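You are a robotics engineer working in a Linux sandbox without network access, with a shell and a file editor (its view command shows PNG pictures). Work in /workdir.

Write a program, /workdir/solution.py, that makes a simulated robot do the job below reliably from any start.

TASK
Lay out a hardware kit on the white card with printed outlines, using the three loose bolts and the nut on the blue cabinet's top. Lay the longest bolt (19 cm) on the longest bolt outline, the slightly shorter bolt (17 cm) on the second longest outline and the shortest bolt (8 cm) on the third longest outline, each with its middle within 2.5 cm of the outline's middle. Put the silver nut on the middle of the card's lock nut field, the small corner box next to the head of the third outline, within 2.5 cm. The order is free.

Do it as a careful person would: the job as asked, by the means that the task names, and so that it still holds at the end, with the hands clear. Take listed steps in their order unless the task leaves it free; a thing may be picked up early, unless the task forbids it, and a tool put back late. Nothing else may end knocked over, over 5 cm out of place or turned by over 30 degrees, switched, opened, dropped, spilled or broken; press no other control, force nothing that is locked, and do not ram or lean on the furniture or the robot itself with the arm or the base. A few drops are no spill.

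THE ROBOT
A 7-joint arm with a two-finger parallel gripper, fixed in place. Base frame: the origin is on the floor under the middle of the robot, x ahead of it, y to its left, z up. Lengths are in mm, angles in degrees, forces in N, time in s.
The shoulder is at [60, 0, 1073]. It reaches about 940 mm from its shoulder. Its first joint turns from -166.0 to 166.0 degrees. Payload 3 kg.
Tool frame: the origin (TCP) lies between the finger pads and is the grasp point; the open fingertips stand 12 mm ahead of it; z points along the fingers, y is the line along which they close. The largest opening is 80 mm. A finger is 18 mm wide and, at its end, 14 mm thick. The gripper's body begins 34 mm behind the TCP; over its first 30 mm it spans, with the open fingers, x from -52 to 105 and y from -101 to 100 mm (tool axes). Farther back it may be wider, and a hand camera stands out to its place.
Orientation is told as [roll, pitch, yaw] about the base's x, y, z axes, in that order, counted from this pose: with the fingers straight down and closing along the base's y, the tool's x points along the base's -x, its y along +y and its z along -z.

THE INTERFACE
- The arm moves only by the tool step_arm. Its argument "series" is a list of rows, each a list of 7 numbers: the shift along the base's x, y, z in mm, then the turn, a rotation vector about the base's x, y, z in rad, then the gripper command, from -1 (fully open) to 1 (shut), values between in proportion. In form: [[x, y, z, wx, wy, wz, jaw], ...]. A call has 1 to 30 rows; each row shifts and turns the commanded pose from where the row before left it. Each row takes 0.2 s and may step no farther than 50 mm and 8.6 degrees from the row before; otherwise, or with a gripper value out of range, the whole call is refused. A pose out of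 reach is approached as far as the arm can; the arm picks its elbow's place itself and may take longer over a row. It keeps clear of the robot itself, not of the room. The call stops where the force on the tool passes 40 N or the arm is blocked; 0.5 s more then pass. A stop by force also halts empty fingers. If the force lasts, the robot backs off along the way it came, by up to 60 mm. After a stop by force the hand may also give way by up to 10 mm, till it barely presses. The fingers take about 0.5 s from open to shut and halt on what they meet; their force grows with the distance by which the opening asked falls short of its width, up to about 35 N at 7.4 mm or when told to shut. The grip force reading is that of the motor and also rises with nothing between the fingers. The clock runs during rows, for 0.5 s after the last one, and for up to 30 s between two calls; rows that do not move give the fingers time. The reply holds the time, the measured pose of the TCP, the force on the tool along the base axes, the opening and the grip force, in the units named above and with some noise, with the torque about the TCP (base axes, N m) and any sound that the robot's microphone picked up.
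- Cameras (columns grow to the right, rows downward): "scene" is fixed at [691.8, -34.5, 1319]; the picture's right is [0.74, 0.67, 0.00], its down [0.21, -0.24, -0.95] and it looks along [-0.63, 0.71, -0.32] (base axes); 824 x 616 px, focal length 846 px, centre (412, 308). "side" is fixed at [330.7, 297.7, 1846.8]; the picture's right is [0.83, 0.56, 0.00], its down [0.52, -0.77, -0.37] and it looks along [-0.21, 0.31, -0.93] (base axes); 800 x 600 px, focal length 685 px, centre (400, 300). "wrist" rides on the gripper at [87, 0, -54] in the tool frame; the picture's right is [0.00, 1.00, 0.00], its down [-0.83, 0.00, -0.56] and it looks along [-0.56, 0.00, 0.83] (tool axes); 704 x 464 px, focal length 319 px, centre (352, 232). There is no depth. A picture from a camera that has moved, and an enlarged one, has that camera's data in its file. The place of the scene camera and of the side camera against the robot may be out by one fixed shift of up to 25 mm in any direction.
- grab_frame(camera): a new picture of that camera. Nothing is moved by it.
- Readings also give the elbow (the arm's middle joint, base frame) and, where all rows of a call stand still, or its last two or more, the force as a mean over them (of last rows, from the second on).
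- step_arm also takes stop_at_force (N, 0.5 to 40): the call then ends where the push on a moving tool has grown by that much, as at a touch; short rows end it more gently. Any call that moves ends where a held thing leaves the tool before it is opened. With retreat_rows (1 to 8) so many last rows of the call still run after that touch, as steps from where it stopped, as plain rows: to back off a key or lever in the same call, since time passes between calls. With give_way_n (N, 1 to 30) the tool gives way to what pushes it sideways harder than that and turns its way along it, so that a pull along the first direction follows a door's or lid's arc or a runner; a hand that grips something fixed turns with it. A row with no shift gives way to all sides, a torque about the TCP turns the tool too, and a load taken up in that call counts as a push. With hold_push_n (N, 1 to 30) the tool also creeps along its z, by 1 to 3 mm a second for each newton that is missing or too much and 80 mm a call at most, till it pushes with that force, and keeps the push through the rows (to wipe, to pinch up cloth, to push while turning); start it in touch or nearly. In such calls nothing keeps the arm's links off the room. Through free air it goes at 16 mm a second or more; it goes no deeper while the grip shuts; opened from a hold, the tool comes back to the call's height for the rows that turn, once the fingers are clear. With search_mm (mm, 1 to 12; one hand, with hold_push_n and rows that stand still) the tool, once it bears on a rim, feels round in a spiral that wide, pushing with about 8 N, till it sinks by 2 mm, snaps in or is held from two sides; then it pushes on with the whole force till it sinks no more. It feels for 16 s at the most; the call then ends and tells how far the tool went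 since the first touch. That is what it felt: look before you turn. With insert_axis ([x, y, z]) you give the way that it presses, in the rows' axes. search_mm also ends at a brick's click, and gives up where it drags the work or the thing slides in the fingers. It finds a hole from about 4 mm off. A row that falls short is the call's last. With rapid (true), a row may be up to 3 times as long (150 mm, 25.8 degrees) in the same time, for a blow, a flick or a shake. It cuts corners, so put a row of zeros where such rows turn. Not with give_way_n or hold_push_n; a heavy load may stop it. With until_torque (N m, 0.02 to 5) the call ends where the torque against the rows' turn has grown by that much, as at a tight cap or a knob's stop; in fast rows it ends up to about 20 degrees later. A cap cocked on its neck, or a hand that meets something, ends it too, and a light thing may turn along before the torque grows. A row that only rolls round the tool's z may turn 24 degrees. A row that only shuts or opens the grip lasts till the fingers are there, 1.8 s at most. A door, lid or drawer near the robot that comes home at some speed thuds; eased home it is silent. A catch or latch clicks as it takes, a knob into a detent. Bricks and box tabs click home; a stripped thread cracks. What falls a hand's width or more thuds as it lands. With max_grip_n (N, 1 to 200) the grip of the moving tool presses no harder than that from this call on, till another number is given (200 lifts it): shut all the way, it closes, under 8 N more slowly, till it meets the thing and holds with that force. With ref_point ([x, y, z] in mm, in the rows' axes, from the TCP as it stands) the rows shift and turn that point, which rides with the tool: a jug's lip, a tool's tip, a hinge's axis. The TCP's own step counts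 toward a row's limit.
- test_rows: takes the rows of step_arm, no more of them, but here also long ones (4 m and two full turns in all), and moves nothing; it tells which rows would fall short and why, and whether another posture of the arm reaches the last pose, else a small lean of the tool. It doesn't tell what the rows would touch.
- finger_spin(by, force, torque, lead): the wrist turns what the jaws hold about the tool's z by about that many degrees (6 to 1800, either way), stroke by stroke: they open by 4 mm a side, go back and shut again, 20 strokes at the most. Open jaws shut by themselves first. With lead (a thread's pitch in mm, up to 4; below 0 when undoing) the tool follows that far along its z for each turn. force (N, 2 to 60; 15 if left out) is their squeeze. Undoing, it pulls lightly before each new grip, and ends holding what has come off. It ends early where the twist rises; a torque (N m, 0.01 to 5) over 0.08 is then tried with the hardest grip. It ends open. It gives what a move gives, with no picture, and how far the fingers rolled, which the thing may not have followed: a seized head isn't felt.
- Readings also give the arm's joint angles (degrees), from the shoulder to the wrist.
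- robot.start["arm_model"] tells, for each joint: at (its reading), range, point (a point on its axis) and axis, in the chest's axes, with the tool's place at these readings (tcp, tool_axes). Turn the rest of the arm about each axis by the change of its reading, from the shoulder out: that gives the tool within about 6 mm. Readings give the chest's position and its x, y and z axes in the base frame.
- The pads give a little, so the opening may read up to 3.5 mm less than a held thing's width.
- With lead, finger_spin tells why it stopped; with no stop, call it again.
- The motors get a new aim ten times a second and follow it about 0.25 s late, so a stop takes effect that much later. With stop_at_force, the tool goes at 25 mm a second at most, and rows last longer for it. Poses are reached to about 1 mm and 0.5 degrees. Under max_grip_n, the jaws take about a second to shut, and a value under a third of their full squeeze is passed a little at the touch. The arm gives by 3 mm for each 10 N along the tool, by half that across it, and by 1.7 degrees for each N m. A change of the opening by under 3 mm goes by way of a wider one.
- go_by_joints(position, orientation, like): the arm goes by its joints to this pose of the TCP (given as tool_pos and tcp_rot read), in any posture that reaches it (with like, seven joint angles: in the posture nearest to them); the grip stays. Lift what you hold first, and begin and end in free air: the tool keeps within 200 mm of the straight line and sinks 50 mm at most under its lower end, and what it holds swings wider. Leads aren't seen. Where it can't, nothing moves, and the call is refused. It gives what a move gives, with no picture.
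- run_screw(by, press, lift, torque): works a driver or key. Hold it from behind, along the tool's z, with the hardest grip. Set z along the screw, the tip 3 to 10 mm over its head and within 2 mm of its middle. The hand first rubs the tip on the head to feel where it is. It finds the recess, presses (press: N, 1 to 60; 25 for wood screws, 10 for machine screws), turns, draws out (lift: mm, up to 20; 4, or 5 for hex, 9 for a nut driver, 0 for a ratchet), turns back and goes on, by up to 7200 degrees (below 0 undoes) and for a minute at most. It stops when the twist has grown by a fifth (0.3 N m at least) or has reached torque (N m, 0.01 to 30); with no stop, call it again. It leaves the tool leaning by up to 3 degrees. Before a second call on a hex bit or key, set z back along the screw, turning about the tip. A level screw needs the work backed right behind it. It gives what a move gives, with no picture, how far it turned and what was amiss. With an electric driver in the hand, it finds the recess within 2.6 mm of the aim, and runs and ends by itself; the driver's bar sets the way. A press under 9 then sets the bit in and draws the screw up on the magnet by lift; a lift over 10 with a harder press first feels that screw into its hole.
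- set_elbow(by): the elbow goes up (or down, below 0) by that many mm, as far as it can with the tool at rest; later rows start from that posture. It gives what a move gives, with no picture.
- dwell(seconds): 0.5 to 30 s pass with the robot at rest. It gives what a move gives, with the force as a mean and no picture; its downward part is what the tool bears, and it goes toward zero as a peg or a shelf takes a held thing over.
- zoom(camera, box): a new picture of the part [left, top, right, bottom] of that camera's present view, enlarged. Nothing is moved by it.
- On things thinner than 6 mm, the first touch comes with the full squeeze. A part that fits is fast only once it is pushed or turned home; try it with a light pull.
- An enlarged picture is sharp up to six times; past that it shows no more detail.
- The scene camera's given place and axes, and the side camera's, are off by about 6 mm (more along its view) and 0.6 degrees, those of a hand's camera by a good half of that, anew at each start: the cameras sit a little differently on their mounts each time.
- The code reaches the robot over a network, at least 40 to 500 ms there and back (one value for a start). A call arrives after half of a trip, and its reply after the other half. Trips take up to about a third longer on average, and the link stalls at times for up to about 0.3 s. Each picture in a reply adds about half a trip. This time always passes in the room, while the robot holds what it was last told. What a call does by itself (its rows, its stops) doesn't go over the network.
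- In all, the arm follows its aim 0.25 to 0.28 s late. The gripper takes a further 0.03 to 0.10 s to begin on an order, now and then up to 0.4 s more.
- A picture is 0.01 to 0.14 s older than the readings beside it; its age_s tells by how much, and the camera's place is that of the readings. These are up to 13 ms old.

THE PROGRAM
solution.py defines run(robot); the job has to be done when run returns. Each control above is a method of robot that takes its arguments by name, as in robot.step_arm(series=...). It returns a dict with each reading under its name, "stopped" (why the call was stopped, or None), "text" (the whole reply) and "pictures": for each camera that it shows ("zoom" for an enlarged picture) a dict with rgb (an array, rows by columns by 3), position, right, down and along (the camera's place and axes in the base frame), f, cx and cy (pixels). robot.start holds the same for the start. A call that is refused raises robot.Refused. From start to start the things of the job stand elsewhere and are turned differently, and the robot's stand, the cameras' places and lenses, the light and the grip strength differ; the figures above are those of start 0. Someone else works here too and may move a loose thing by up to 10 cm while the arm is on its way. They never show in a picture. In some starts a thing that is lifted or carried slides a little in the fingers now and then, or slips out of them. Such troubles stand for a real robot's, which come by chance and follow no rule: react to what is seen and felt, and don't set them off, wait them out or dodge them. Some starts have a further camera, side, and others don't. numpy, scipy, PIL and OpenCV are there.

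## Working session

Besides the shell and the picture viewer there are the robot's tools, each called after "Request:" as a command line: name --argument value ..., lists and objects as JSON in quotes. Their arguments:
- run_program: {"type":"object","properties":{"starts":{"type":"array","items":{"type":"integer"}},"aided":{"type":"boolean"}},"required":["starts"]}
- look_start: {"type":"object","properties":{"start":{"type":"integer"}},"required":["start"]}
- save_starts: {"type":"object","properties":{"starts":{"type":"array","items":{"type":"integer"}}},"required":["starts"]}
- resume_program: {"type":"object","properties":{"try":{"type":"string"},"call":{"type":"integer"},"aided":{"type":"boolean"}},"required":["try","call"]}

Start 0 reads:
time: 0.0
tool_pos: [-28.0, 400.0, 1229.5]
tcp_rot: [0.0, 0.0, 0.0]
ft_force: [1.6, -0.1, -1.3]
torque: [0.02, -0.02, 0.03]
gripper_width: 80.1
grasp_force: 0.1
joint angles: [71.5, -29.9, 23.5, 122.1, 11.5, 85.7, 91.4]
elbow: [-1.3, -79.2, 1385.9]
chest position: [-0.0, -0.0, 1073.0]
chest axes: [[1.0, 0.0, 0.0], [0.0, 1.0, 0.0], [0.0, 0.0, 1.0]]
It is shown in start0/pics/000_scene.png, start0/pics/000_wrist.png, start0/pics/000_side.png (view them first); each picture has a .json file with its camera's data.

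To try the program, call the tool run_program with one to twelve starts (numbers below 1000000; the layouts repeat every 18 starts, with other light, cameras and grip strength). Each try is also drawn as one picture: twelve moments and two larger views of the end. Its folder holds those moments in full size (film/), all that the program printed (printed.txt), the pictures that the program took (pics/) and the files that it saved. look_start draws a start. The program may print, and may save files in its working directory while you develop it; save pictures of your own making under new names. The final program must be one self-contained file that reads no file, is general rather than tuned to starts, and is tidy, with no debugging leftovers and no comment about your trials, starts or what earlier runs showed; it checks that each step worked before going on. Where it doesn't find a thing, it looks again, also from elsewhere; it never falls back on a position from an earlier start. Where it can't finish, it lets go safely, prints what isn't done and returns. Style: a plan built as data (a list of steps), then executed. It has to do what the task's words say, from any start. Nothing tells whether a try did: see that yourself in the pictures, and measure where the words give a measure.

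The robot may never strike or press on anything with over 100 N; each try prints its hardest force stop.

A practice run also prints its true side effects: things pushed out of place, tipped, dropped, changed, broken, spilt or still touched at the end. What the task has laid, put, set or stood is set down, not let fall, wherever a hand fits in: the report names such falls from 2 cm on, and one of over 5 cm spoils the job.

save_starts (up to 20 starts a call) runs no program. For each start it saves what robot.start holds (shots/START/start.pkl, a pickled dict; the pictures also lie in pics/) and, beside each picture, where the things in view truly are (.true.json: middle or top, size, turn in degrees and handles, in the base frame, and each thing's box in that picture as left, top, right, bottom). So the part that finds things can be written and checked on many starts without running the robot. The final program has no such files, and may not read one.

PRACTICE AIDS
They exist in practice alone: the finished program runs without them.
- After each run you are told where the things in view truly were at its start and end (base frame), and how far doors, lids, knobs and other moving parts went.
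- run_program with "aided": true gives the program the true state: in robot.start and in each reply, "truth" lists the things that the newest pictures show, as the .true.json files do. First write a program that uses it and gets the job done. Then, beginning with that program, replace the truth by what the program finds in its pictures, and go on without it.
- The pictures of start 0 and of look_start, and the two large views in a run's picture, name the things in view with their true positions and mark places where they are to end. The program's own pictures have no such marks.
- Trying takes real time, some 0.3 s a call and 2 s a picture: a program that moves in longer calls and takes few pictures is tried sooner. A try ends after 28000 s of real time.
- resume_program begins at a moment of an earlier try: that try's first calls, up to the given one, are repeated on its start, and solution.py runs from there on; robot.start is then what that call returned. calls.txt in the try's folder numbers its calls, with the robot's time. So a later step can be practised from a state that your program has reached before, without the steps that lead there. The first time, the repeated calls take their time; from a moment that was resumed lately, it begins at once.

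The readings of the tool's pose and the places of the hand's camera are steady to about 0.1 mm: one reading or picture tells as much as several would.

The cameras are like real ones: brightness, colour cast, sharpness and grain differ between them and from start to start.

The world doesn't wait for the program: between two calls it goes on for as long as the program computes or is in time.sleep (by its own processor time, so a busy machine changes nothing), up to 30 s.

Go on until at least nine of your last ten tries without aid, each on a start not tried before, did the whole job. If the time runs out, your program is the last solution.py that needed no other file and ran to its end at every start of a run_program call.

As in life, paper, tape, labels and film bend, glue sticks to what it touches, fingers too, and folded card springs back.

```bash
cd /workdir; ls -laR . | head -50; cat start0/pics/*.json; nproc; python3 -V; pip list 2>/dev/null
```

```text
.:
total 16
drwxr-xr-x  4 agent agent 4096 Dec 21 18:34 .
drwxr-xr-x 22 root  root  4096 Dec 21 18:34 ..
drwxr-xr-x  2 agent agent 4096 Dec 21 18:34 pics
drwxr-xr-x  3 agent agent 4096 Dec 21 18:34 start0

./pics:
total 8
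drwxr-xr-x 2 agent agent 4096 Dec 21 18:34 .
drwxr-xr-x 4 agent agent 4096 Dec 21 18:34 ..

./start0:
total 12
drwxr-xr-x 3 agent agent 4096 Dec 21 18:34 .
drwxr-xr-x 4 agent agent 4096 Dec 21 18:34 ..
drwxr-xr-x 2 agent agent 4096 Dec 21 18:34 pics

./start0/pics:
total 1528
drwxr-xr-x 2 agent agent   4096 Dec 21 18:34 .
drwxr-xr-x 3 agent agent   4096 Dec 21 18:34 ..
-rw-r--r-- 1 agent agent    194 Jan  1  1970 000_scene.json
-rw-r--r-- 1 agent agent 531086 Jan  1  1970 000_scene.png
-rw-r--r-- 1 agent agent    194 Jan  1  1970 000_side.json
-rw-r--r-- 1 agent agent 566590 Jan  1  1970 000_side.png
-rw-r--r-- 1 agent agent    194 Jan  1  1970 000_wrist.json
-rw-r--r-- 1 agent agent 441423 Jan  1  1970 000_wrist.png
{"position": [691.8, -34.5, 1319.0], "right": [0.7444, 0.6677, 0.0], "down": [0.2124, -0.2368, -0.9481], "along": [-0.633, 0.7057, -0.3181], "f": 846.2, "cx": 412.0, "cy": 308.0, "age_s": 0.106}{"position": [330.7, 297.7, 1846.8], "right": [0.8316, 0.5554, 0.0], "down": [0.515, -0.7711, -0.3744], "along": [-0.2079, 0.3114, -0.9273], "f": 684.6, "cx": 400.0, "cy": 300.0, "age_s": 0.119}{"position": [-114.7, 400.2, 1283.1], "right": [-0.0011, 1.0, 0.0001], "down": [0.8269, 0.0009, 0.5623], "along": [0.5623, 0.0007, -0.8269], "f": 319.2, "cx": 352.0, "cy": 232.0, "age_s": 0.105}2
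Python 3.13.15
```

View /workdir/start0/pics/000_scene.png

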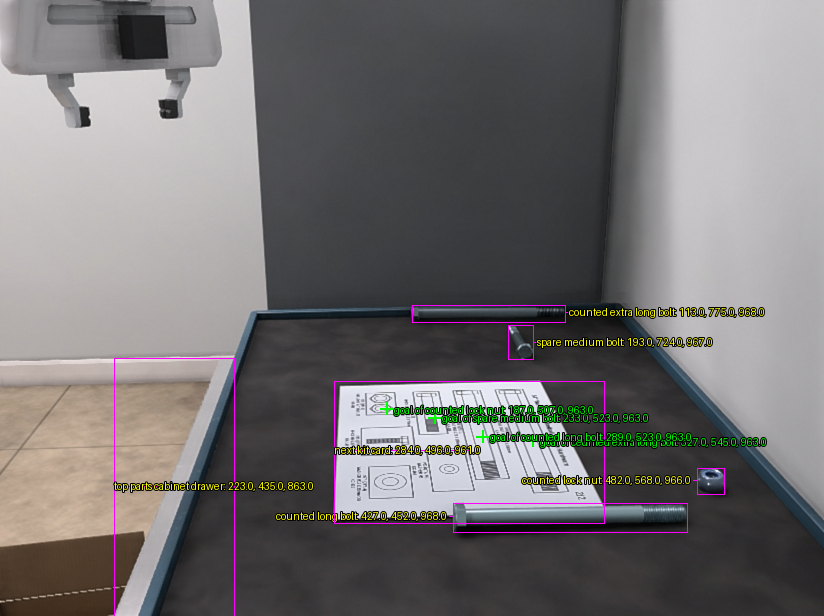

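View /workdir/start0/pics/000_wrist.png

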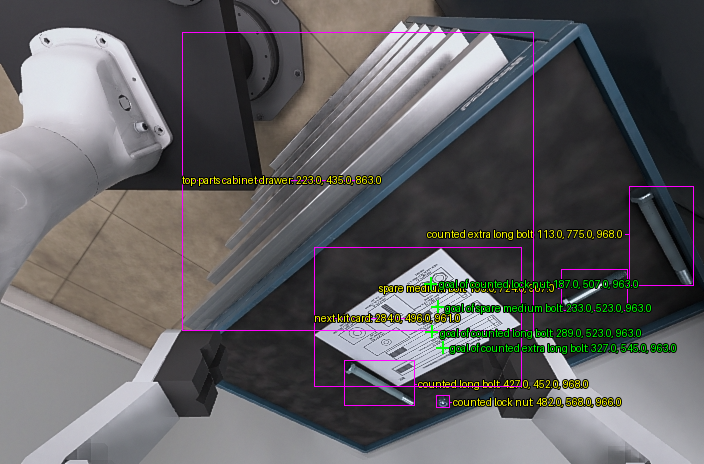

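View /workdir/start0/pics/000_side.png

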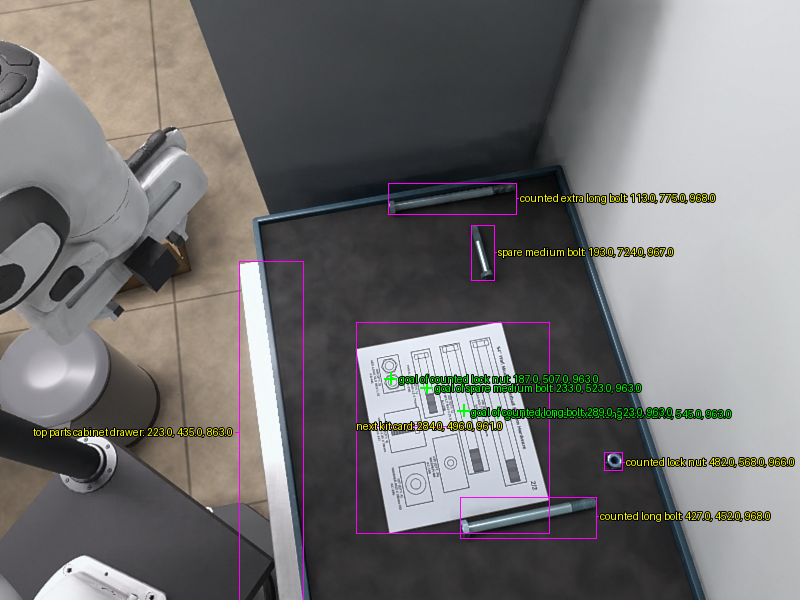

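Request:
save_starts --starts '[0,1,2,3,4,5,6,7,8,9,10,11,12,13,14,15,16,17]'

```text
shots/0: start.pkl, pics/000_scene.true.json, pics/000_wrist.true.json, pics/000_side.true.json
shots/1: start.pkl, pics/000_scene.true.json, pics/000_wrist.true.json, pics/000_side.true.json
shots/2: start.pkl, pics/000_scene.true.json, pics/000_wrist.true.json, pics/000_side.true.json
shots/3: start.pkl, pics/000_scene.true.json, pics/000_wrist.true.json, pics/000_side.true.json
shots/4: start.pkl, pics/000_scene.true.json, pics/000_wrist.true.json, pics/000_side.true.json
shots/5: start.pkl, pics/000_scene.true.json, pics/000_wrist.true.json, pics/000_side.true.json
shots/6: start.pkl, pics/000_scene.true.json, pics/000_wrist.true.json, pics/000_side.true.json
shots/7: start.pkl, pics/000_scene.true.json, pics/000_wrist.true.json, pics/000_side.true.json
shots/8: start.pkl, pics/000_scene.true.json, pics/000_wrist.true.json, pics/000_side.true.json
shots/9: start.pkl, pics/000_scene.true.json, pics/000_wrist.true.json, pics/000_side.true.json
shots/10: start.pkl, pics/000_scene.true.json, pics/000_wrist.true.json, pics/000_side.true.json
shots/11: start.pkl, pics/000_scene.true.json, pics/000_wrist.true.json, pics/000_side.true.json
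shots/12: start.pkl, pics/000_scene.true.json, pics/000_wrist.true.json, pics/000_side.true.json
shots/13: start.pkl, pics/000_scene.true.json, pics/000_wrist.true.json, pics/000_side.true.json
shots/14: start.pkl, pics/000_scene.true.json, pics/000_wrist.true.json, pics/000_side.true.json
shots/15: start.pkl, pics/000_scene.true.json, pics/000_wrist.true.json, pics/000_side.true.json
shots/16: start.pkl, pics/000_scene.true.json, pics/000_wrist.true.json, pics/000_side.true.json
shots/17: start.pkl, pics/000_scene.true.json, pics/000_wrist.true.json, pics/000_side.true.json
```

```bash
cd /workdir; ls -R shots/0; cat shots/0/pics/000_side.true.json; python3 -c "
import pickle,pprint
d=pickle.load(open('shots/0/start.pkl','rb'))
for k,v in d.items():
    if k=='pictures':
        for c,p in v.items(): print(c,{a:(b if a!='rgb' else b.shape) for a,b in p.items()})
    else: print(k,v)
import numpy,scipy,cv2,PIL
print(numpy.__version__,scipy.__version__,cv2.__version__,PIL.__version__)
"
```

```text
shots/0:
pics
start.pkl

shots/0/pics:
000_scene.json
000_scene.png
000_scene.true.json
000_side.json
000_side.png
000_side.true.json
000_wrist.json
000_wrist.png
000_wrist.true.json
{"time_s": 0.0, "things": [{"name": "counted extra long bolt", "centre": [113.0, 775.0, 968.0], "size": [188.0, 21.0, 18.0], "yaw": 45.0, "tilt": 1, "foot_top_z": [957.0, 978.0], "box": [388, 183, 516, 214]}, {"name": "next card extra long bolt field", "top": [327.0, 545.0, 963.0], "size": [193.0, 28.0], "yaw": -45.0}, {"name": "counted long bolt", "centre": [427.0, 452.0, 968.0], "size": [168.0, 21.0, 18.0], "yaw": 45.0, "tilt": 1, "foot_top_z": [957.0, 978.0], "box": [460, 497, 596, 538]}, {"name": "next card long bolt field", "top": [289.0, 523.0, 963.0], "size": [171.0, 27.0], "yaw": -45.0},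 {"name": "spare medium bolt", "centre": [193.0, 724.0, 967.0], "size": [81.0, 18.0, 16.0], "yaw": 135.0, "tilt": 2, "foot_top_z": [957.0, 976.0], "box": [471, 225, 494, 280]}, {"name": "next card medium bolt field", "top": [233.0, 523.0, 963.0], "size": [91.0, 26.0], "yaw": -45.0}, {"name": "counted lock nut", "centre": [482.0, 568.0, 966.0], "size": [22.0, 19.0, 12.0], "yaw": 168.0, "tilt": 0, "foot_top_z": [960.0, 972.0], "box": [604, 452, 622, 470]}, {"name": "next card lock nut field", "top": [187.0, 507.0, 963.0], "size": [50.0, 29.0], "yaw": -45.0}, {"name": "next kit card", "centre": [284.0, 496.0, 961.0], "size": [238.0, 200.0, 3.0], "yaw": -45.0, "tilt": 0, "foot_top_z": [960.0, 963.0], "box": [356, 322, 549, 533]}, {"name": "top parts cabinet drawer", "centre": [223.0, 435.0, 863.0], "handles": [[110.0, 322.0, 912.0]], "moves": "slides", "axis": [-0.71, -0.71, 0.0], "now": 0.0, "shut_open": [0.0, 375.0], "box": [239, 261, 303, 600]}]}stopped None
text time: 0.0
tool_pos: [-28.0, 400.0, 1229.5]
tcp_rot: [0.0, 0.0, 0.0]
ft_force: [1.6, -0.1, -1.3]
torque: [0.02, -0.02, 0.03]
gripper_width: 80.1
grasp_force: 0.1
joint angles: [71.5, -29.9, 23.5, 122.1, 11.5, 85.7, 91.4]
elbow: [-1.3, -79.2, 1385.9]
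chest position: [-0.0, -0.0, 1073.0]
chest axes: [[1.0, 0.0, 0.0], [0.0, 1.0, 0.0], [0.0, 0.0, 1.0]]
time 0.0
tool_pos [-28.0, 400.0, 1229.5]
tcp_rot [0.0, 0.0, 0.0]
ft_force [1.6, -0.1, -1.3]
torque [0.02, -0.02, 0.03]
gripper_width 80.1
grasp_force 0.1
joint angles [71.5, -29.9, 23.5, 122.1, 11.5, 85.7, 91.4]
elbow [-1.3, -79.2, 1385.9]
chest position [-0.0, -0.0, 1073.0]
chest axes [[1.0, 0.0, 0.0], [0.0, 1.0, 0.0], [0.0, 0.0, 1.0]]
scene {'position': array([ 691.8,  -34.5, 1319. ]), 'right': array([0.7444, 0.6677, 0.    ]), 'down': array([ 0.2124, -0.2368, -0.9481]), 'along': array([-0.633 ,  0.7057, -0.3181]), 'f': 846.2, 'cx': 412.0, 'cy': 308.0, 'age_s': 0.106, 'rgb': (616, 824, 3)}
wrist {'position': array([-114.7,  400.2, 1283.1]), 'right': array([-1.1e-03,  1.0e+00,  1.0e-04]), 'down': array([0.8269, 0.0009, 0.5623]), 'along': array([ 5.623e-01,  7.000e-04, -8.269e-01]), 'f': 319.2, 'cx': 352.0, 'cy': 232.0, 'age_s': 0.105, 'rgb': (464, 704, 3)}
side {'position': array([ 330.7,  297.7, 1846.8]), 'right': array([0.8316, 0.5554, 0.    ]), 'down': array([ 0.515 , -0.7711, -0.3744]), 'along': array([-0.2079,  0.3114, -0.9273]), 'f': 684.6, 'cx': 400.0, 'cy': 300.0, 'age_s': 0.119, 'rgb': (600, 800, 3)}
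arm_model {'at': [71.54, -29.85, 23.53, 122.14, 11.5, 85.69, 91.35], 'range': [[-164.0, 164.0], [-99.0, 99.0], [-164.0, 164.0], [6.0, 174.0], [-164.0, 164.0], [-33.0, 179.0], [-209.0, 119.0]], 'point': [[60.0, 0.0, 0.0], [60.0, 0.0, 0.0], [10.2, -149.2, 274.1], [-0.3, -76.5, 311.7], [-25.9, 312.0, 363.5], [-25.9, 312.0, 363.5], [-28.0, 399.9, 256.5]], 'axis': [[0.0, 0.0, 1.0], [-0.9485, 0.3167, 0.0], [-0.1576, -0.4721, 0.8673], [-0.9793, -0.0381, -0.1987], [-0.0236, 0.9969, -0.075], [-0.9997, -0.0236, 0.0], [0.0, 0.0001, -1.0]], 'slides': [False, False, False, False, False, False, False], 'tcp': [-28.0, 400.0, 156.5], 'tool_axes': [[-1.0, 0.0, 0.0], [0.0, 1.0, 0.0001], [0.0, 0.0001, -1.0]]}
2.3.5 1.16.1 4.12.0 12.3.0
```

```bash
cd /workdir; cat > util.py <<'E'
import pickle,json,numpy as np,cv2,glob
def load(s): return pickle.load(open(f'shots/{s}/start.pkl','rb'))
def truth(s):
    T={}
    for f in glob.glob(f'shots/{s}/pics/*.true.json'):
        for t in json.load(open(f))['things']: T[t['name']]=t
    return T
E
python3 -c "
from util import *
for s in range(18):
    d=load(s);T=truth(s)
    print('---',s,d['tool_pos'],d['tcp_rot'],d['joint angles'],d['chest position'],list(d['pictures']))
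    for c,p in d['pictures'].items(): print('    ',c,p['position'],p['along'],p['f'],p['rgb'].shape)
    for n,t in T.items(): print('  ',n,t.get('centre',t.get('top')),t.get('size'),t.get('yaw'),t.get('axis',''))
for cam in ['scene','wrist','side']:
  for k in range(2):
    ims=[]
    for s in range(9*k,9*k+9):
        d=load(s)
        im=cv2.resize(d['pictures'][cam]['rgb'],(640,480),interpolation=cv2.INTER_AREA) if cam in d['pictures'] else np.zeros((480,640,3),np.uint8)
        cv2.putText(im,str(s),(10,30),0,1,(255,0,0),2);ims.append(im)
    cv2.imwrite(f'm_{cam}{k}.png',np.vstack([np.hstack(ims[i*3:i*3+3]) for i in range(3)])[...,::-1])
"
```

```text
--- 0 [-28.0, 400.0, 1229.5] [0.0, 0.0, 0.0] [71.5, -29.9, 23.5, 122.1, 11.5, 85.7, 91.4] [-0.0, -0.0, 1073.0] ['scene', 'wrist', 'side']
     scene [ 691.8  -34.5 1319. ] [-0.633   0.7057 -0.3181] 846.2 (616, 824, 3)
     wrist [-114.7  400.2 1283.1] [ 5.623e-01  7.000e-04 -8.269e-01] 319.2 (464, 704, 3)
     side [ 330.7  297.7 1846.8] [-0.2079  0.3114 -0.9273] 684.6 (600, 800, 3)
   counted extra long bolt [113.0, 775.0, 968.0] [188.0, 21.0, 18.0] 45.0 
   next card extra long bolt field [327.0, 545.0, 963.0] [193.0, 28.0] -45.0 
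   counted long bolt [427.0, 452.0, 968.0] [168.0, 21.0, 18.0] 45.0 
   next card long bolt field [289.0, 523.0, 963.0] [171.0, 27.0] -45.0 
   spare medium bolt [193.0, 724.0, 967.0] [81.0, 18.0, 16.0] 135.0 
   next card medium bolt field [233.0, 523.0, 963.0] [91.0, 26.0] -45.0 
   counted lock nut [482.0, 568.0, 966.0] [22.0, 19.0, 12.0] 168.0 
   next card lock nut field [187.0, 507.0, 963.0] [50.0, 29.0] -45.0 
   next kit card [284.0, 496.0, 961.0] [238.0, 200.0, 3.0] -45.0 
   top parts cabinet drawer [223.0, 435.0, 863.0] None None [-0.71, -0.71, 0.0]
--- 1 [433.8, 200.6, 1218.6] [0.0, 0.0, 0.0] [24.8, -24.4, 2.8, 122.1, 1.2, 82.4, 27.2] [-0.1, -0.0, 1072.9] ['scene', 'wrist', 'side']
     scene [ 784.7 -197.2 1262.5] [-0.5886  0.778  -0.2195] 846.2 (616, 824, 3)
     wrist [ 347.   200.9 1272.2] [ 0.5623  0.0009 -0.8269] 319.2 (464, 704, 3)
     side [ 257.9  302.1 1903.4] [ 0.0983  0.1367 -0.9857] 709.1 (600, 800, 3)
   counted extra long bolt [333.0, 633.0, 968.0] [188.0, 21.0, 18.0] 45.0 
   next card extra long bolt field [398.0, 500.0, 963.0] [193.0, 28.0] -45.0 
   counted long bolt [533.0, 395.0, 968.0] [168.0, 21.0, 18.0] 45.0 
   next card long bolt field [361.0, 479.0, 963.0] [171.0, 27.0] -45.0 
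   spare medium bolt [333.0, 739.0, 967.0] [81.0, 18.0, 16.0] 135.0 
   next card medium bolt field [304.0, 479.0, 963.0] [91.0, 26.0] -45.0 
   counted lock nut [501.0, 495.0, 966.0] [22.0, 19.0, 12.0] 85.0 
   next card lock nut field [258.0, 462.0, 963.0] [50.0, 29.0] -45.0 
   next kit card [355.0, 451.0, 961.0] [238.0, 200.0, 3.0] -45.0 
--- 2 [-27.0, 446.7, 1232.8] [0.0, 0.0, 0.0] [72.6, -20.8, 23.4, 114.7, 8.1, 84.5, 93.8] [0.0, -0.1, 1072.9] ['scene', 'wrist', 'side']
     scene [ 385.6 -359.8 1372. ] [-0.0806  0.9431 -0.3227] 837.0 (616, 824, 3)
     wrist [-113.7  446.8 1286.4] [ 5.615e-01 -5.000e-04 -8.274e-01] 319.2 (464, 704, 3)
     side [ 227.5  610.5 1931.2] [ 0.1037 -0.1609 -0.9815] 742.4 (600, 800, 3)
   counted extra long bolt [350.0, 609.0, 968.0] [188.0, 21.0, 18.0] 45.0 
   next card extra long bolt field [380.0, 448.0, 963.0] [193.0, 28.0] -45.0 
   counted long bolt [618.0, 378.0, 968.0] [168.0, 21.0, 18.0] 45.0 
   next card long bolt field [342.0, 426.0, 963.0] [171.0, 27.0] -45.0 
   spare medium bolt [184.0, 681.0, 967.0] [81.0, 18.0, 16.0] 135.0 
   next card medium bolt field [286.0, 426.0, 963.0] [91.0, 26.0] -45.0 
   counted lock nut [498.0, 430.0, 966.0] [22.0, 19.0, 12.0] 140.0 
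   next card lock nut field [240.0, 410.0, 963.0] [50.0, 29.0] -45.0 
--- 3 [531.8, 38.5, 1155.9] [0.0, 0.0, 0.0] [3.2, -15.6, 1.3, 123.1, 0.4, 72.5, 4.4] [0.1, -0.1, 1072.8] ['scene', 'wrist', 'side']
     scene [  35.  -569.8 1359.4] [ 0.5484  0.7669 -0.3332] 846.2 (616, 824, 3)
     wrist [ 445.2   38.7 1209.2] [ 0.562  -0.001  -0.8271] 319.2 (464, 704, 3)
     side [ 591.1  176.8 2265.8] [-0.0812 -0.0505 -0.9954] 824.2 (600, 800, 3)
   counted extra long bolt [592.0, 350.0, 968.0] [188.0, 21.0, 18.0] 0.0 
   next card extra long bolt field [585.0, 0.0, 963.0] [193.0, 28.0] -90.0 
   counted long bolt [568.0, -182.0, 968.0] [168.0, 21.0, 18.0] 0.0 
   next card long bolt field [544.0, 11.0, 963.0] [171.0, 27.0] -90.0 
   spare medium bolt [636.0, 132.0, 967.0] [81.0, 18.0, 16.0] 90.0 
   next card medium bolt field [504.0, 51.0, 963.0] [91.0, 26.0] -90.0 
   counted lock nut [637.0, -125.0, 966.0] [22.0, 19.0, 12.0] -108.0 
   next card lock nut field [459.0, 72.0, 963.0] [50.0, 29.0] -90.0 
   next kit card [520.0, -4.0, 961.0] [238.0, 200.0, 3.0] -90.0 
   top parts cabinet drawer [466.0, 100.0, 863.0] None None [-1.0, 0.0, 0.0]
   second parts cabinet drawer [466.0, 100.0, 755.0] None None [-1.0, 0.0, 0.0]
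--- 4 [83.6, 461.3, 1216.1] [0.0, 0.0, 0.0] [68.3, -18.6, 15.9, 116.4, 5.1, 81.6, 82.6] [0.2, 0.1, 1073.0] ['scene', 'wrist', 'side']
     scene [1097.2 -264.9 1496.8] [-0.6938  0.6308 -0.3474] 846.2 (616, 824, 3)
     wrist [  -3.4  461.1 1269.6] [ 5.616e-01  4.000e-04 -8.275e-01] 319.2 (464, 704, 3)
     side [ 265.5  556.  1936.5] [ 0.0418 -0.0727 -0.9965] 622.7 (600, 800, 3)
   counted extra long bolt [262.0, 793.0, 968.0] [188.0, 21.0, 18.0] 45.0 
   next card extra long bolt field [405.0, 494.0, 963.0] [193.0, 28.0] -45.0 
   counted long bolt [411.0, 292.0, 968.0] [168.0, 21.0, 18.0] 45.0 
   next card long bolt field [367.0, 472.0, 963.0] [171.0, 27.0] -45.0 
   spare medium bolt [567.0, 488.0, 967.0] [81.0, 18.0, 16.0] 135.0 
   next card medium bolt field [311.0, 472.0, 963.0] [91.0, 26.0] -45.0 
   counted lock nut [547.0, 590.0, 966.0] [22.0, 19.0, 12.0] 62.0 
   next card lock nut field [264.0, 456.0, 963.0] [50.0, 29.0] -45.0 
   next kit card [361.0, 445.0, 961.0] [238.0, 200.0, 3.0] -45.0 
   top parts cabinet drawer [258.0, 471.0, 863.0] None None [-0.71, -0.71, 0.0]
--- 5 [319.3, 216.8, 1170.0] [0.0, 0.0, 0.0] [41.6, -40.5, -1.3, 141.1, -0.9, 79.4, 40.8] [-0.1, -0.0, 1073.0] ['scene', 'wrist', 'side']
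     scene [ 263.5 -598.1 1290. ] [ 0.2679  0.9293 -0.2542] 839.1 (616, 824, 3)
     wrist [ 233.   216.8 1223.8] [ 5.619e-01 -6.000e-04 -8.272e-01] 319.2 (464, 704, 3)
     side [ 418.4 -100.9 1852.4] [ 0.0216  0.3259 -0.9451] 824.2 (600, 800, 3)
   counted extra long bolt [461.0, 312.0, 968.0] [188.0, 21.0, 18.0] 0.0 
   next card extra long bolt field [549.0, 154.0, 963.0] [193.0, 28.0] -90.0 
   counted long bolt [651.0, -47.0, 968.0] [168.0, 21.0, 18.0] 0.0 
   next card long bolt field [508.0, 165.0, 963.0] [171.0, 27.0] -90.0 
   spare medium bolt [597.0, 145.0, 967.0] [81.0, 18.0, 16.0] 90.0 
   next card medium bolt field [468.0, 205.0, 963.0] [91.0, 26.0] -90.0 
   counted lock nut [702.0, 8.0, 966.0] [22.0, 19.0, 12.0] -178.0 
   next card lock nut field [423.0, 226.0, 963.0] [50.0, 29.0] -90.0 
   next kit card [484.0, 150.0, 961.0] [238.0, 200.0, 3.0] -90.0 
   top parts cabinet drawer [466.0, 150.0, 863.0] None None [-1.0, 0.0, 0.0]
   second parts cabinet drawer [466.0, 150.0, 755.0] None None [-1.0, 0.0, 0.0]
--- 6 [419.9, 39.7, 1258.3] [0.0, 0.0, 0.0] [1.8, -34.3, 3.1, 123.9, 1.7, 90.4, 4.4] [0.0, -0.1, 1073.1] ['scene', 'wrist', 'side']
     scene [ 452.3 -686.  1302.4] [ 0.1207  0.9495 -0.2896] 846.2 (616, 824, 3)
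     wrist [ 333.1   39.7 1312. ] [ 0.5624 -0.0014 -0.8269] 319.2 (464, 704, 3)
     side [ 380.5  383.9 1865.1] [ 0.1719 -0.3025 -0.9375] 821.7 (600, 800, 3)
   counted extra long bolt [658.0, 369.0, 968.0] [188.0, 21.0, 18.0] 0.0 
   next card extra long bolt field [635.0, 19.0, 963.0] [193.0, 28.0] -90.0 
   counted long bolt [689.0, -168.0, 968.0] [168.0, 21.0, 18.0] 0.0 
   next card long bolt field [594.0, 30.0, 963.0] [171.0, 27.0] -90.0 
   spare medium bolt [681.0, -55.0, 967.0] [81.0, 18.0, 16.0] 90.0 
   next card medium bolt field [554.0, 70.0, 963.0] [91.0, 26.0] -90.0 
   counted lock nut [716.0, -39.0, 966.0] [22.0, 19.0, 12.0] -99.0 
   next card lock nut field [509.0, 91.0, 963.0] [50.0, 29.0] -90.0 
   next kit card [570.0, 15.0, 961.0] [238.0, 200.0, 3.0] -90.0 
   top parts cabinet drawer [516.0, 100.0, 863.0] None None [-1.0, 0.0, 0.0]
--- 7 [23.9, 444.7, 1195.4] [0.0, 0.0, 0.0] [67.5, -22.7, 22.7, 122.0, 8.7, 79.3, 87.0] [-0.0, 0.1, 1072.9] ['scene', 'wrist', 'side']
     scene [ 9.2840e+02 -8.0000e-01  1.2643e+03] [-0.7508  0.6095 -0.2544] 846.2 (616, 824, 3)
     wrist [ -62.6  445.  1248.9] [ 0.5618 -0.002  -0.8273] 319.2 (464, 704, 3)
     side [ 243.4  613.  1956.2] [-7.000e-04 -1.300e-01 -9.915e-01] 755.7 (600, 800, 3)
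   counted extra long bolt [54.0, 721.0, 968.0] [188.0, 21.0, 18.0] 45.0 
   next card extra long bolt field [394.0, 504.0, 963.0] [193.0, 28.0] -45.0 
   counted long bolt [620.0, 441.0, 968.0] [168.0, 21.0, 18.0] 45.0 
   next card long bolt field [357.0, 483.0, 963.0] [171.0, 27.0] -45.0 
   spare medium bolt [187.0, 563.0, 967.0] [81.0, 18.0, 16.0] 135.0 
   next card medium bolt field [300.0, 483.0, 963.0] [91.0, 26.0] -45.0 
   counted lock nut [480.0, 556.0, 966.0] [22.0, 19.0, 12.0] -176.0 
   next card lock nut field [254.0, 466.0, 963.0] [50.0, 29.0] -45.0 
   next kit card [351.0, 455.0, 961.0] [238.0, 200.0, 3.0] -45.0 
   top parts cabinet drawer [259.0, 471.0, 863.0] None None [-0.71, -0.71, 0.0]
--- 8 [484.7, 124.4, 1220.7] [0.0, 0.0, 0.0] [12.9, -21.2, 2.8, 118.9, 1.0, 82.3, 15.4] [-0.0, -0.0, 1073.0] ['scene', 'wrist', 'side']
     scene [ 471.7 -338.7 1374.5] [-0.1905  0.9087 -0.3715] 846.2 (616, 824, 3)
     wrist [ 397.6  124.5 1274.1] [ 5.618e-01  7.000e-04 -8.273e-01] 319.2 (464, 704, 3)
     side [ 167.1  468.5 1886.3] [ 0.1687 -0.0834 -0.9821] 824.2 (600, 800, 3)
   counted extra long bolt [311.0, 578.0, 968.0] [188.0, 21.0, 18.0] 45.0 
   next card extra long bolt field [410.0, 488.0, 963.0] [193.0, 28.0] -45.0 
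   counted long bolt [480.0, 262.0, 968.0] [168.0, 21.0, 18.0] 45.0 
   next card long bolt field [373.0, 467.0, 963.0] [171.0, 27.0] -45.0 
   spare medium bolt [281.0, 695.0, 967.0] [81.0, 18.0, 16.0] 135.0 
   next card medium bolt field [317.0, 467.0, 963.0] [91.0, 26.0] -45.0 
   counted lock nut [593.0, 497.0, 966.0] [22.0, 19.0, 12.0] 21.0 
   next card lock nut field [270.0, 450.0, 963.0] [50.0, 29.0] -45.0 
   next kit card [367.0, 439.0, 961.0] [238.0, 200.0, 3.0] -45.0 
--- 9 [438.3, 18.8, 1179.8] [0.0, 0.0, 0.0] [0.4, -32.9, 1.9, 134.5, 1.1, 78.4, 1.8] [-0.1, 0.0, 1072.9] ['scene', 'wrist', 'side']
     scene [ 269.5  725.8 1397.5] [ 0.3501 -0.8367 -0.4212] 846.2 (616, 824, 3)
     wrist [ 351.8   18.4 1233.3] [ 0.5616  0.0011 -0.8274] 319.2 (464, 704, 3)
     side [ 570.2  286.5 1852.2] [-0.0217 -0.1906 -0.9814] 824.2 (600, 800, 3)
   counted extra long bolt [590.0, 269.0, 968.0] [188.0, 21.0, 18.0] 0.0 
   next card extra long bolt field [685.0, 84.0, 963.0] [193.0, 28.0] -90.0 
   counted long bolt [766.0, -75.0, 968.0] [168.0, 21.0, 18.0] 0.0 
   next card long bolt field [644.0, 95.0, 963.0] [171.0, 27.0] -90.0 
   spare medium bolt [733.0, 80.0, 967.0] [81.0, 18.0, 16.0] 90.0 
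   next card medium bolt field [604.0, 135.0, 963.0] [91.0, 26.0] -90.0 
   counted lock nut [846.0, 65.0, 966.0] [22.0, 19.0, 12.0] 124.0 
   next card lock nut field [559.0, 156.0, 963.0] [50.0, 29.0] -90.0 
   next kit card [620.0, 80.0, 961.0] [238.0, 200.0, 3.0] -90.0 
   top parts cabinet drawer [566.0, 150.0, 863.0] None None [-1.0, 0.0, 0.0]
--- 10 [398.4, 180.8, 1168.4] [0.0, 0.0, 0.0] [24.2, -32.0, 3.2, 135.4, 1.7, 76.5, 26.5] [-0.0, -0.0, 1073.0] ['scene', 'wrist', 'side']
     scene [ -51.5  738.3 1246.8] [ 0.7186 -0.6742 -0.1705] 846.2 (616, 824, 3)
     wrist [ 311.7  181.  1222.1] [ 0.5618 -0.001  -0.8273] 319.2 (464, 704, 3)
     side [ 508.2 -147.8 1874.3] [-0.0354  0.3786 -0.9249] 747.7 (600, 800, 3)
   counted extra long bolt [708.0, 391.0, 968.0] [188.0, 21.0, 18.0] 0.0 
   next card extra long bolt field [594.0, 154.0, 963.0] [193.0, 28.0] -90.0 
   counted long bolt [701.0, -50.0, 968.0] [168.0, 21.0, 18.0] 0.0 
   next card long bolt field [553.0, 165.0, 963.0] [171.0, 27.0] -90.0 
   spare medium bolt [630.0, 317.0, 967.0] [81.0, 18.0, 16.0] 90.0 
   next card medium bolt field [513.0, 205.0, 963.0] [91.0, 26.0] -90.0 
   counted lock nut [707.0, 10.0, 966.0] [22.0, 19.0, 12.0] -174.0 
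   next card lock nut field [468.0, 226.0, 963.0] [50.0, 29.0] -90.0 
   next kit card [529.0, 150.0, 961.0] [238.0, 200.0, 3.0] -90.0 
   top parts cabinet drawer [516.0, 150.0, 863.0] None None [-1.0, 0.0, 0.0]
   second parts cabinet drawer [516.0, 150.0, 755.0] None None [-1.0, 0.0, 0.0]
--- 11 [327.5, 353.4, 1207.4] [0.0, 0.0, 0.0] [50.6, -21.2, 1.9, 120.8, 0.7, 80.3, 52.3] [-0.0, -0.0, 1073.1] ['scene', 'wrist', 'side']
     scene [1205.4 -217.  1426.6] [-0.7429  0.5932 -0.3101] 846.2 (616, 824, 3)
     wrist [ 240.2  353.2 1260.4] [ 5.631e-01 -7.000e-04 -8.264e-01] 319.2 (464, 704, 3)
     side [ 275.5  545.8 1921.6] [ 0.0962 -0.0049 -0.9953] 752.3 (600, 800, 3)
   counted extra long bolt [282.0, 634.0, 968.0] [188.0, 21.0, 18.0] 45.0 
   next card extra long bolt field [411.0, 558.0, 963.0] [193.0, 28.0] -45.0 
   counted long bolt [634.0, 388.0, 968.0] [168.0, 21.0, 18.0] 45.0 
   next card long bolt field [374.0, 537.0, 963.0] [171.0, 27.0] -45.0 
   spare medium bolt [286.0, 784.0, 967.0] [81.0, 18.0, 16.0] 135.0 
   next card medium bolt field [317.0, 537.0, 963.0] [91.0, 26.0] -45.0 
   counted lock nut [594.0, 495.0, 966.0] [22.0, 19.0, 12.0] -34.0 
   next card lock nut field [271.0, 520.0, 963.0] [50.0, 29.0] -45.0 
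   next kit card [368.0, 509.0, 961.0] [238.0, 200.0, 3.0] -45.0 
   top parts cabinet drawer [294.0, 435.0, 863.0] None None [-0.71, -0.71, 0.0]
--- 12 [391.2, 312.7, 1241.0] [0.0, 0.0, 0.0] [41.0, -18.5, 1.9, 113.5, 0.6, 85.0, 42.8] [0.1, 0.1, 1072.9] ['scene', 'wrist', 'side']
     scene [ 504.7 -623.2 1326.9] [ 0.1545  0.9271 -0.3414] 833.4 (616, 824, 3)
     wrist [ 304.5  312.8 1294.6] [ 0.5617 -0.0011 -0.8273] 319.2 (464, 704, 3)
     side [ 757.9  -95.4 1852.1] [-0.1602  0.3105 -0.937 ] 664.7 (600, 800, 3)
   counted extra long bolt [722.0, 367.0, 968.0] [188.0, 21.0, 18.0] 0.0 
   next card extra long bolt field [748.0, 154.0, 963.0] [193.0, 28.0] -90.0 
   counted long bolt [624.0, -133.0, 968.0] [168.0, 21.0, 18.0] 0.0 
   next card long bolt field [707.0, 165.0, 963.0] [171.0, 27.0] -90.0 
   spare medium bolt [807.0, 115.0, 967.0] [81.0, 18.0, 16.0] 90.0 
   next card medium bolt field [667.0, 205.0, 963.0] [91.0, 26.0] -90.0 
   counted lock nut [855.0, -9.0, 966.0] [22.0, 19.0, 12.0] -163.0 
   next card lock nut field [622.0, 226.0, 963.0] [50.0, 29.0] -90.0 
   next kit card [683.0, 150.0, 961.0] [238.0, 200.0, 3.0] -90.0 
   top parts cabinet drawer [566.0, 150.0, 863.0] None None [-1.0, 0.0, 0.0]
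--- 13 [79.2, 375.8, 1185.5] [0.0, 0.0, 0.0] [67.6, -34.6, 15.1, 133.7, 8.6, 80.1, 78.7] [-0.2, 0.0, 1073.0] ['scene', 'wrist', 'side']
     scene [ 361.9 -288.5 1256.9] [-0.1503  0.958  -0.2441] 846.2 (616, 824, 3)
     wrist [  -7.2  376.3 1239. ] [ 5.628e-01  6.000e-04 -8.266e-01] 319.2 (464, 704, 3)
     side [ 268.4  339.5 1858.4] [-0.0842  0.0715 -0.9939] 813.8 (600, 800, 3)
   counted extra long bolt [254.0, 634.0, 968.0] [188.0, 21.0, 18.0] 45.0 
   next card extra long bolt field [374.0, 454.0, 963.0] [193.0, 28.0] -45.0 
   counted long bolt [445.0, 306.0, 968.0] [168.0, 21.0, 18.0] 45.0 
   next card long bolt field [336.0, 433.0, 963.0] [171.0, 27.0] -45.0 
   spare medium bolt [167.0, 681.0, 967.0] [81.0, 18.0, 16.0] 135.0 
   next card medium bolt field [280.0, 433.0, 963.0] [91.0, 26.0] -45.0 
   counted lock nut [506.0, 425.0, 966.0] [22.0, 19.0, 12.0] -5.0 
   next card lock nut field [233.0, 416.0, 963.0] [50.0, 29.0] -45.0 
   next kit card [330.0, 405.0, 961.0] [238.0, 200.0, 3.0] -45.0 
   top parts cabinet drawer [259.0, 400.0, 863.0] None None [-0.71, -0.71, 0.0]
--- 14 [372.7, 164.4, 1164.1] [0.0, 0.0, 0.0] [24.0, -37.6, 2.9, 140.1, 1.8, 77.5, 25.9] [-0.1, -0.1, 1073.0] ['scene', 'wrist', 'side']
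     scene [-377.6  625.1 1305.4] [ 0.9437 -0.1797 -0.2779] 846.2 (616, 824, 3)
     wrist [ 286.1  164.3 1217.8] [ 0.5621  0.     -0.8271] 319.2 (464, 704, 3)
     side [ 345.5  182.5 1836. ] [-0.0383  0.4684 -0.8827] 824.2 (600, 800, 3)
   counted extra long bolt [291.0, 701.0, 968.0] [188.0, 21.0, 18.0] 45.0 
   next card extra long bolt field [403.0, 567.0, 963.0] [193.0, 28.0] -45.0 
   counted long bolt [511.0, 474.0, 968.0] [168.0, 21.0, 18.0] 45.0 
   next card long bolt field [365.0, 545.0, 963.0] [171.0, 27.0] -45.0 
   spare medium bolt [492.0, 557.0, 967.0] [81.0, 18.0, 16.0] 135.0 
   next card medium bolt field [309.0, 545.0, 963.0] [91.0, 26.0] -45.0 
   counted lock nut [614.0, 530.0, 966.0] [22.0, 19.0, 12.0] 97.0 
   next card lock nut field [262.0, 529.0, 963.0] [50.0, 29.0] -45.0 
   next kit card [359.0, 518.0, 961.0] [238.0, 200.0, 3.0] -45.0 
--- 15 [286.3, 391.6, 1161.5] [0.0, 0.0, 0.0] [58.4, -19.4, 1.4, 125.9, 0.5, 73.5, 59.6] [-0.0, 0.1, 1072.9] ['scene', 'wrist', 'side']
     scene [ 162.2 -771.  1552.8] [ 0.3311  0.8451 -0.4198] 846.2 (616, 824, 3)
     wrist [ 199.6  391.9 1215.2] [ 5.628e-01  5.000e-04 -8.266e-01] 319.2 (464, 704, 3)
     side [ 562.6   83.6 1877.6] [-0.0476  0.1669 -0.9848] 738.3 (600, 800, 3)
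   counted extra long bolt [621.0, 440.0, 968.0] [188.0, 21.0, 18.0] 0.0 
   next card extra long bolt field [685.0, 249.0, 963.0] [193.0, 28.0] -90.0 
   counted long bolt [557.0, -46.0, 968.0] [168.0, 21.0, 18.0] 0.0 
   next card long bolt field [644.0, 260.0, 963.0] [171.0, 27.0] -90.0 
   spare medium bolt [740.0, 292.0, 967.0] [81.0, 18.0, 16.0] 90.0 
   next card medium bolt field [604.0, 300.0, 963.0] [91.0, 26.0] -90.0 
   counted lock nut [776.0, 132.0, 966.0] [22.0, 19.0, 12.0] -171.0 
   next card lock nut field [559.0, 321.0, 963.0] [50.0, 29.0] -90.0 
   next kit card [620.0, 245.0, 961.0] [238.0, 200.0, 3.0] -90.0 
--- 16 [386.0, 258.1, 1252.6] [-0.1, 0.0, -0.1] [32.5, -25.2, 4.6, 117.7, 1.9, 87.5, 36.6] [-0.1, 0.1, 1072.9] ['scene', 'wrist', 'side']
     scene [-506.4  492.1 1351.7] [ 0.9491 -0.0402 -0.3124] 846.2 (616, 824, 3)
     wrist [ 299.   258.3 1306.2] [ 0.5623 -0.     -0.8269] 319.2 (464, 704, 3)
     side [ -44.8  426.  1830.2] [ 0.369   0.0434 -0.9284] 824.2 (600, 800, 3)
   counted extra long bolt [231.0, 644.0, 968.0] [188.0, 21.0, 18.0] 45.0 
   next card extra long bolt field [343.0, 484.0, 963.0] [193.0, 28.0] -45.0 
   counted long bolt [456.0, 375.0, 968.0] [168.0, 21.0, 18.0] 45.0 
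   next card long bolt field [306.0, 463.0, 963.0] [171.0, 27.0] -45.0 
   spare medium bolt [175.0, 711.0, 967.0] [81.0, 18.0, 16.0] 135.0 
   next card medium bolt field [249.0, 463.0, 963.0] [91.0, 26.0] -45.0 
   counted lock nut [418.0, 500.0, 966.0] [22.0, 19.0, 12.0] 172.0 
   next card lock nut field [203.0, 447.0, 963.0] [50.0, 29.0] -45.0 
   next kit card [300.0, 436.0, 961.0] [238.0, 200.0, 3.0] -45.0 
--- 17 [242.4, 487.4, 1201.5] [0.0, 0.0, 0.0] [69.2, -7.6, 0.2, 108.0, 0.0, 79.6, 69.5] [0.1, -0.1, 1073.1] ['scene', 'wrist', 'side']
     scene [-439.3  406.1 1400.5] [ 0.8965  0.0643 -0.4383] 846.2 (616, 824, 3)
     wrist [ 155.7  487.3 1255.2] [ 5.609e-01 -4.000e-04 -8.279e-01] 319.2 (464, 704, 3)
     side [ 154.6  725.5 1801.6] [ 0.0473 -0.2609 -0.9642] 824.2 (600, 800, 3)
   counted extra long bolt [117.0, 591.0, 968.0] [188.0, 21.0, 18.0] 45.0 
   next card extra long bolt field [319.0, 537.0, 963.0] [193.0, 28.0] -45.0 
   counted long bolt [482.0, 419.0, 968.0] [168.0, 21.0, 18.0] 45.0 
   next card long bolt field [282.0, 516.0, 963.0] [171.0, 27.0] -45.0 
   spare medium bolt [344.0, 692.0, 967.0] [81.0, 18.0, 16.0] 135.0 
   next card medium bolt field [225.0, 515.0, 963.0] [91.0, 26.0] -45.0 
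   counted lock nut [479.0, 498.0, 966.0] [22.0, 19.0, 12.0] 56.0 
   next card lock nut field [179.0, 499.0, 963.0] [50.0, 29.0] -45.0 
   next kit card [276.0, 488.0, 961.0] [238.0, 200.0, 3.0] -45.0 
   top parts cabinet drawer [258.0, 471.0, 863.0] None None [-0.71, -0.71, 0.0]
   second parts cabinet drawer [258.0, 471.0, 755.0] None None [-0.71, -0.71, 0.0]
```

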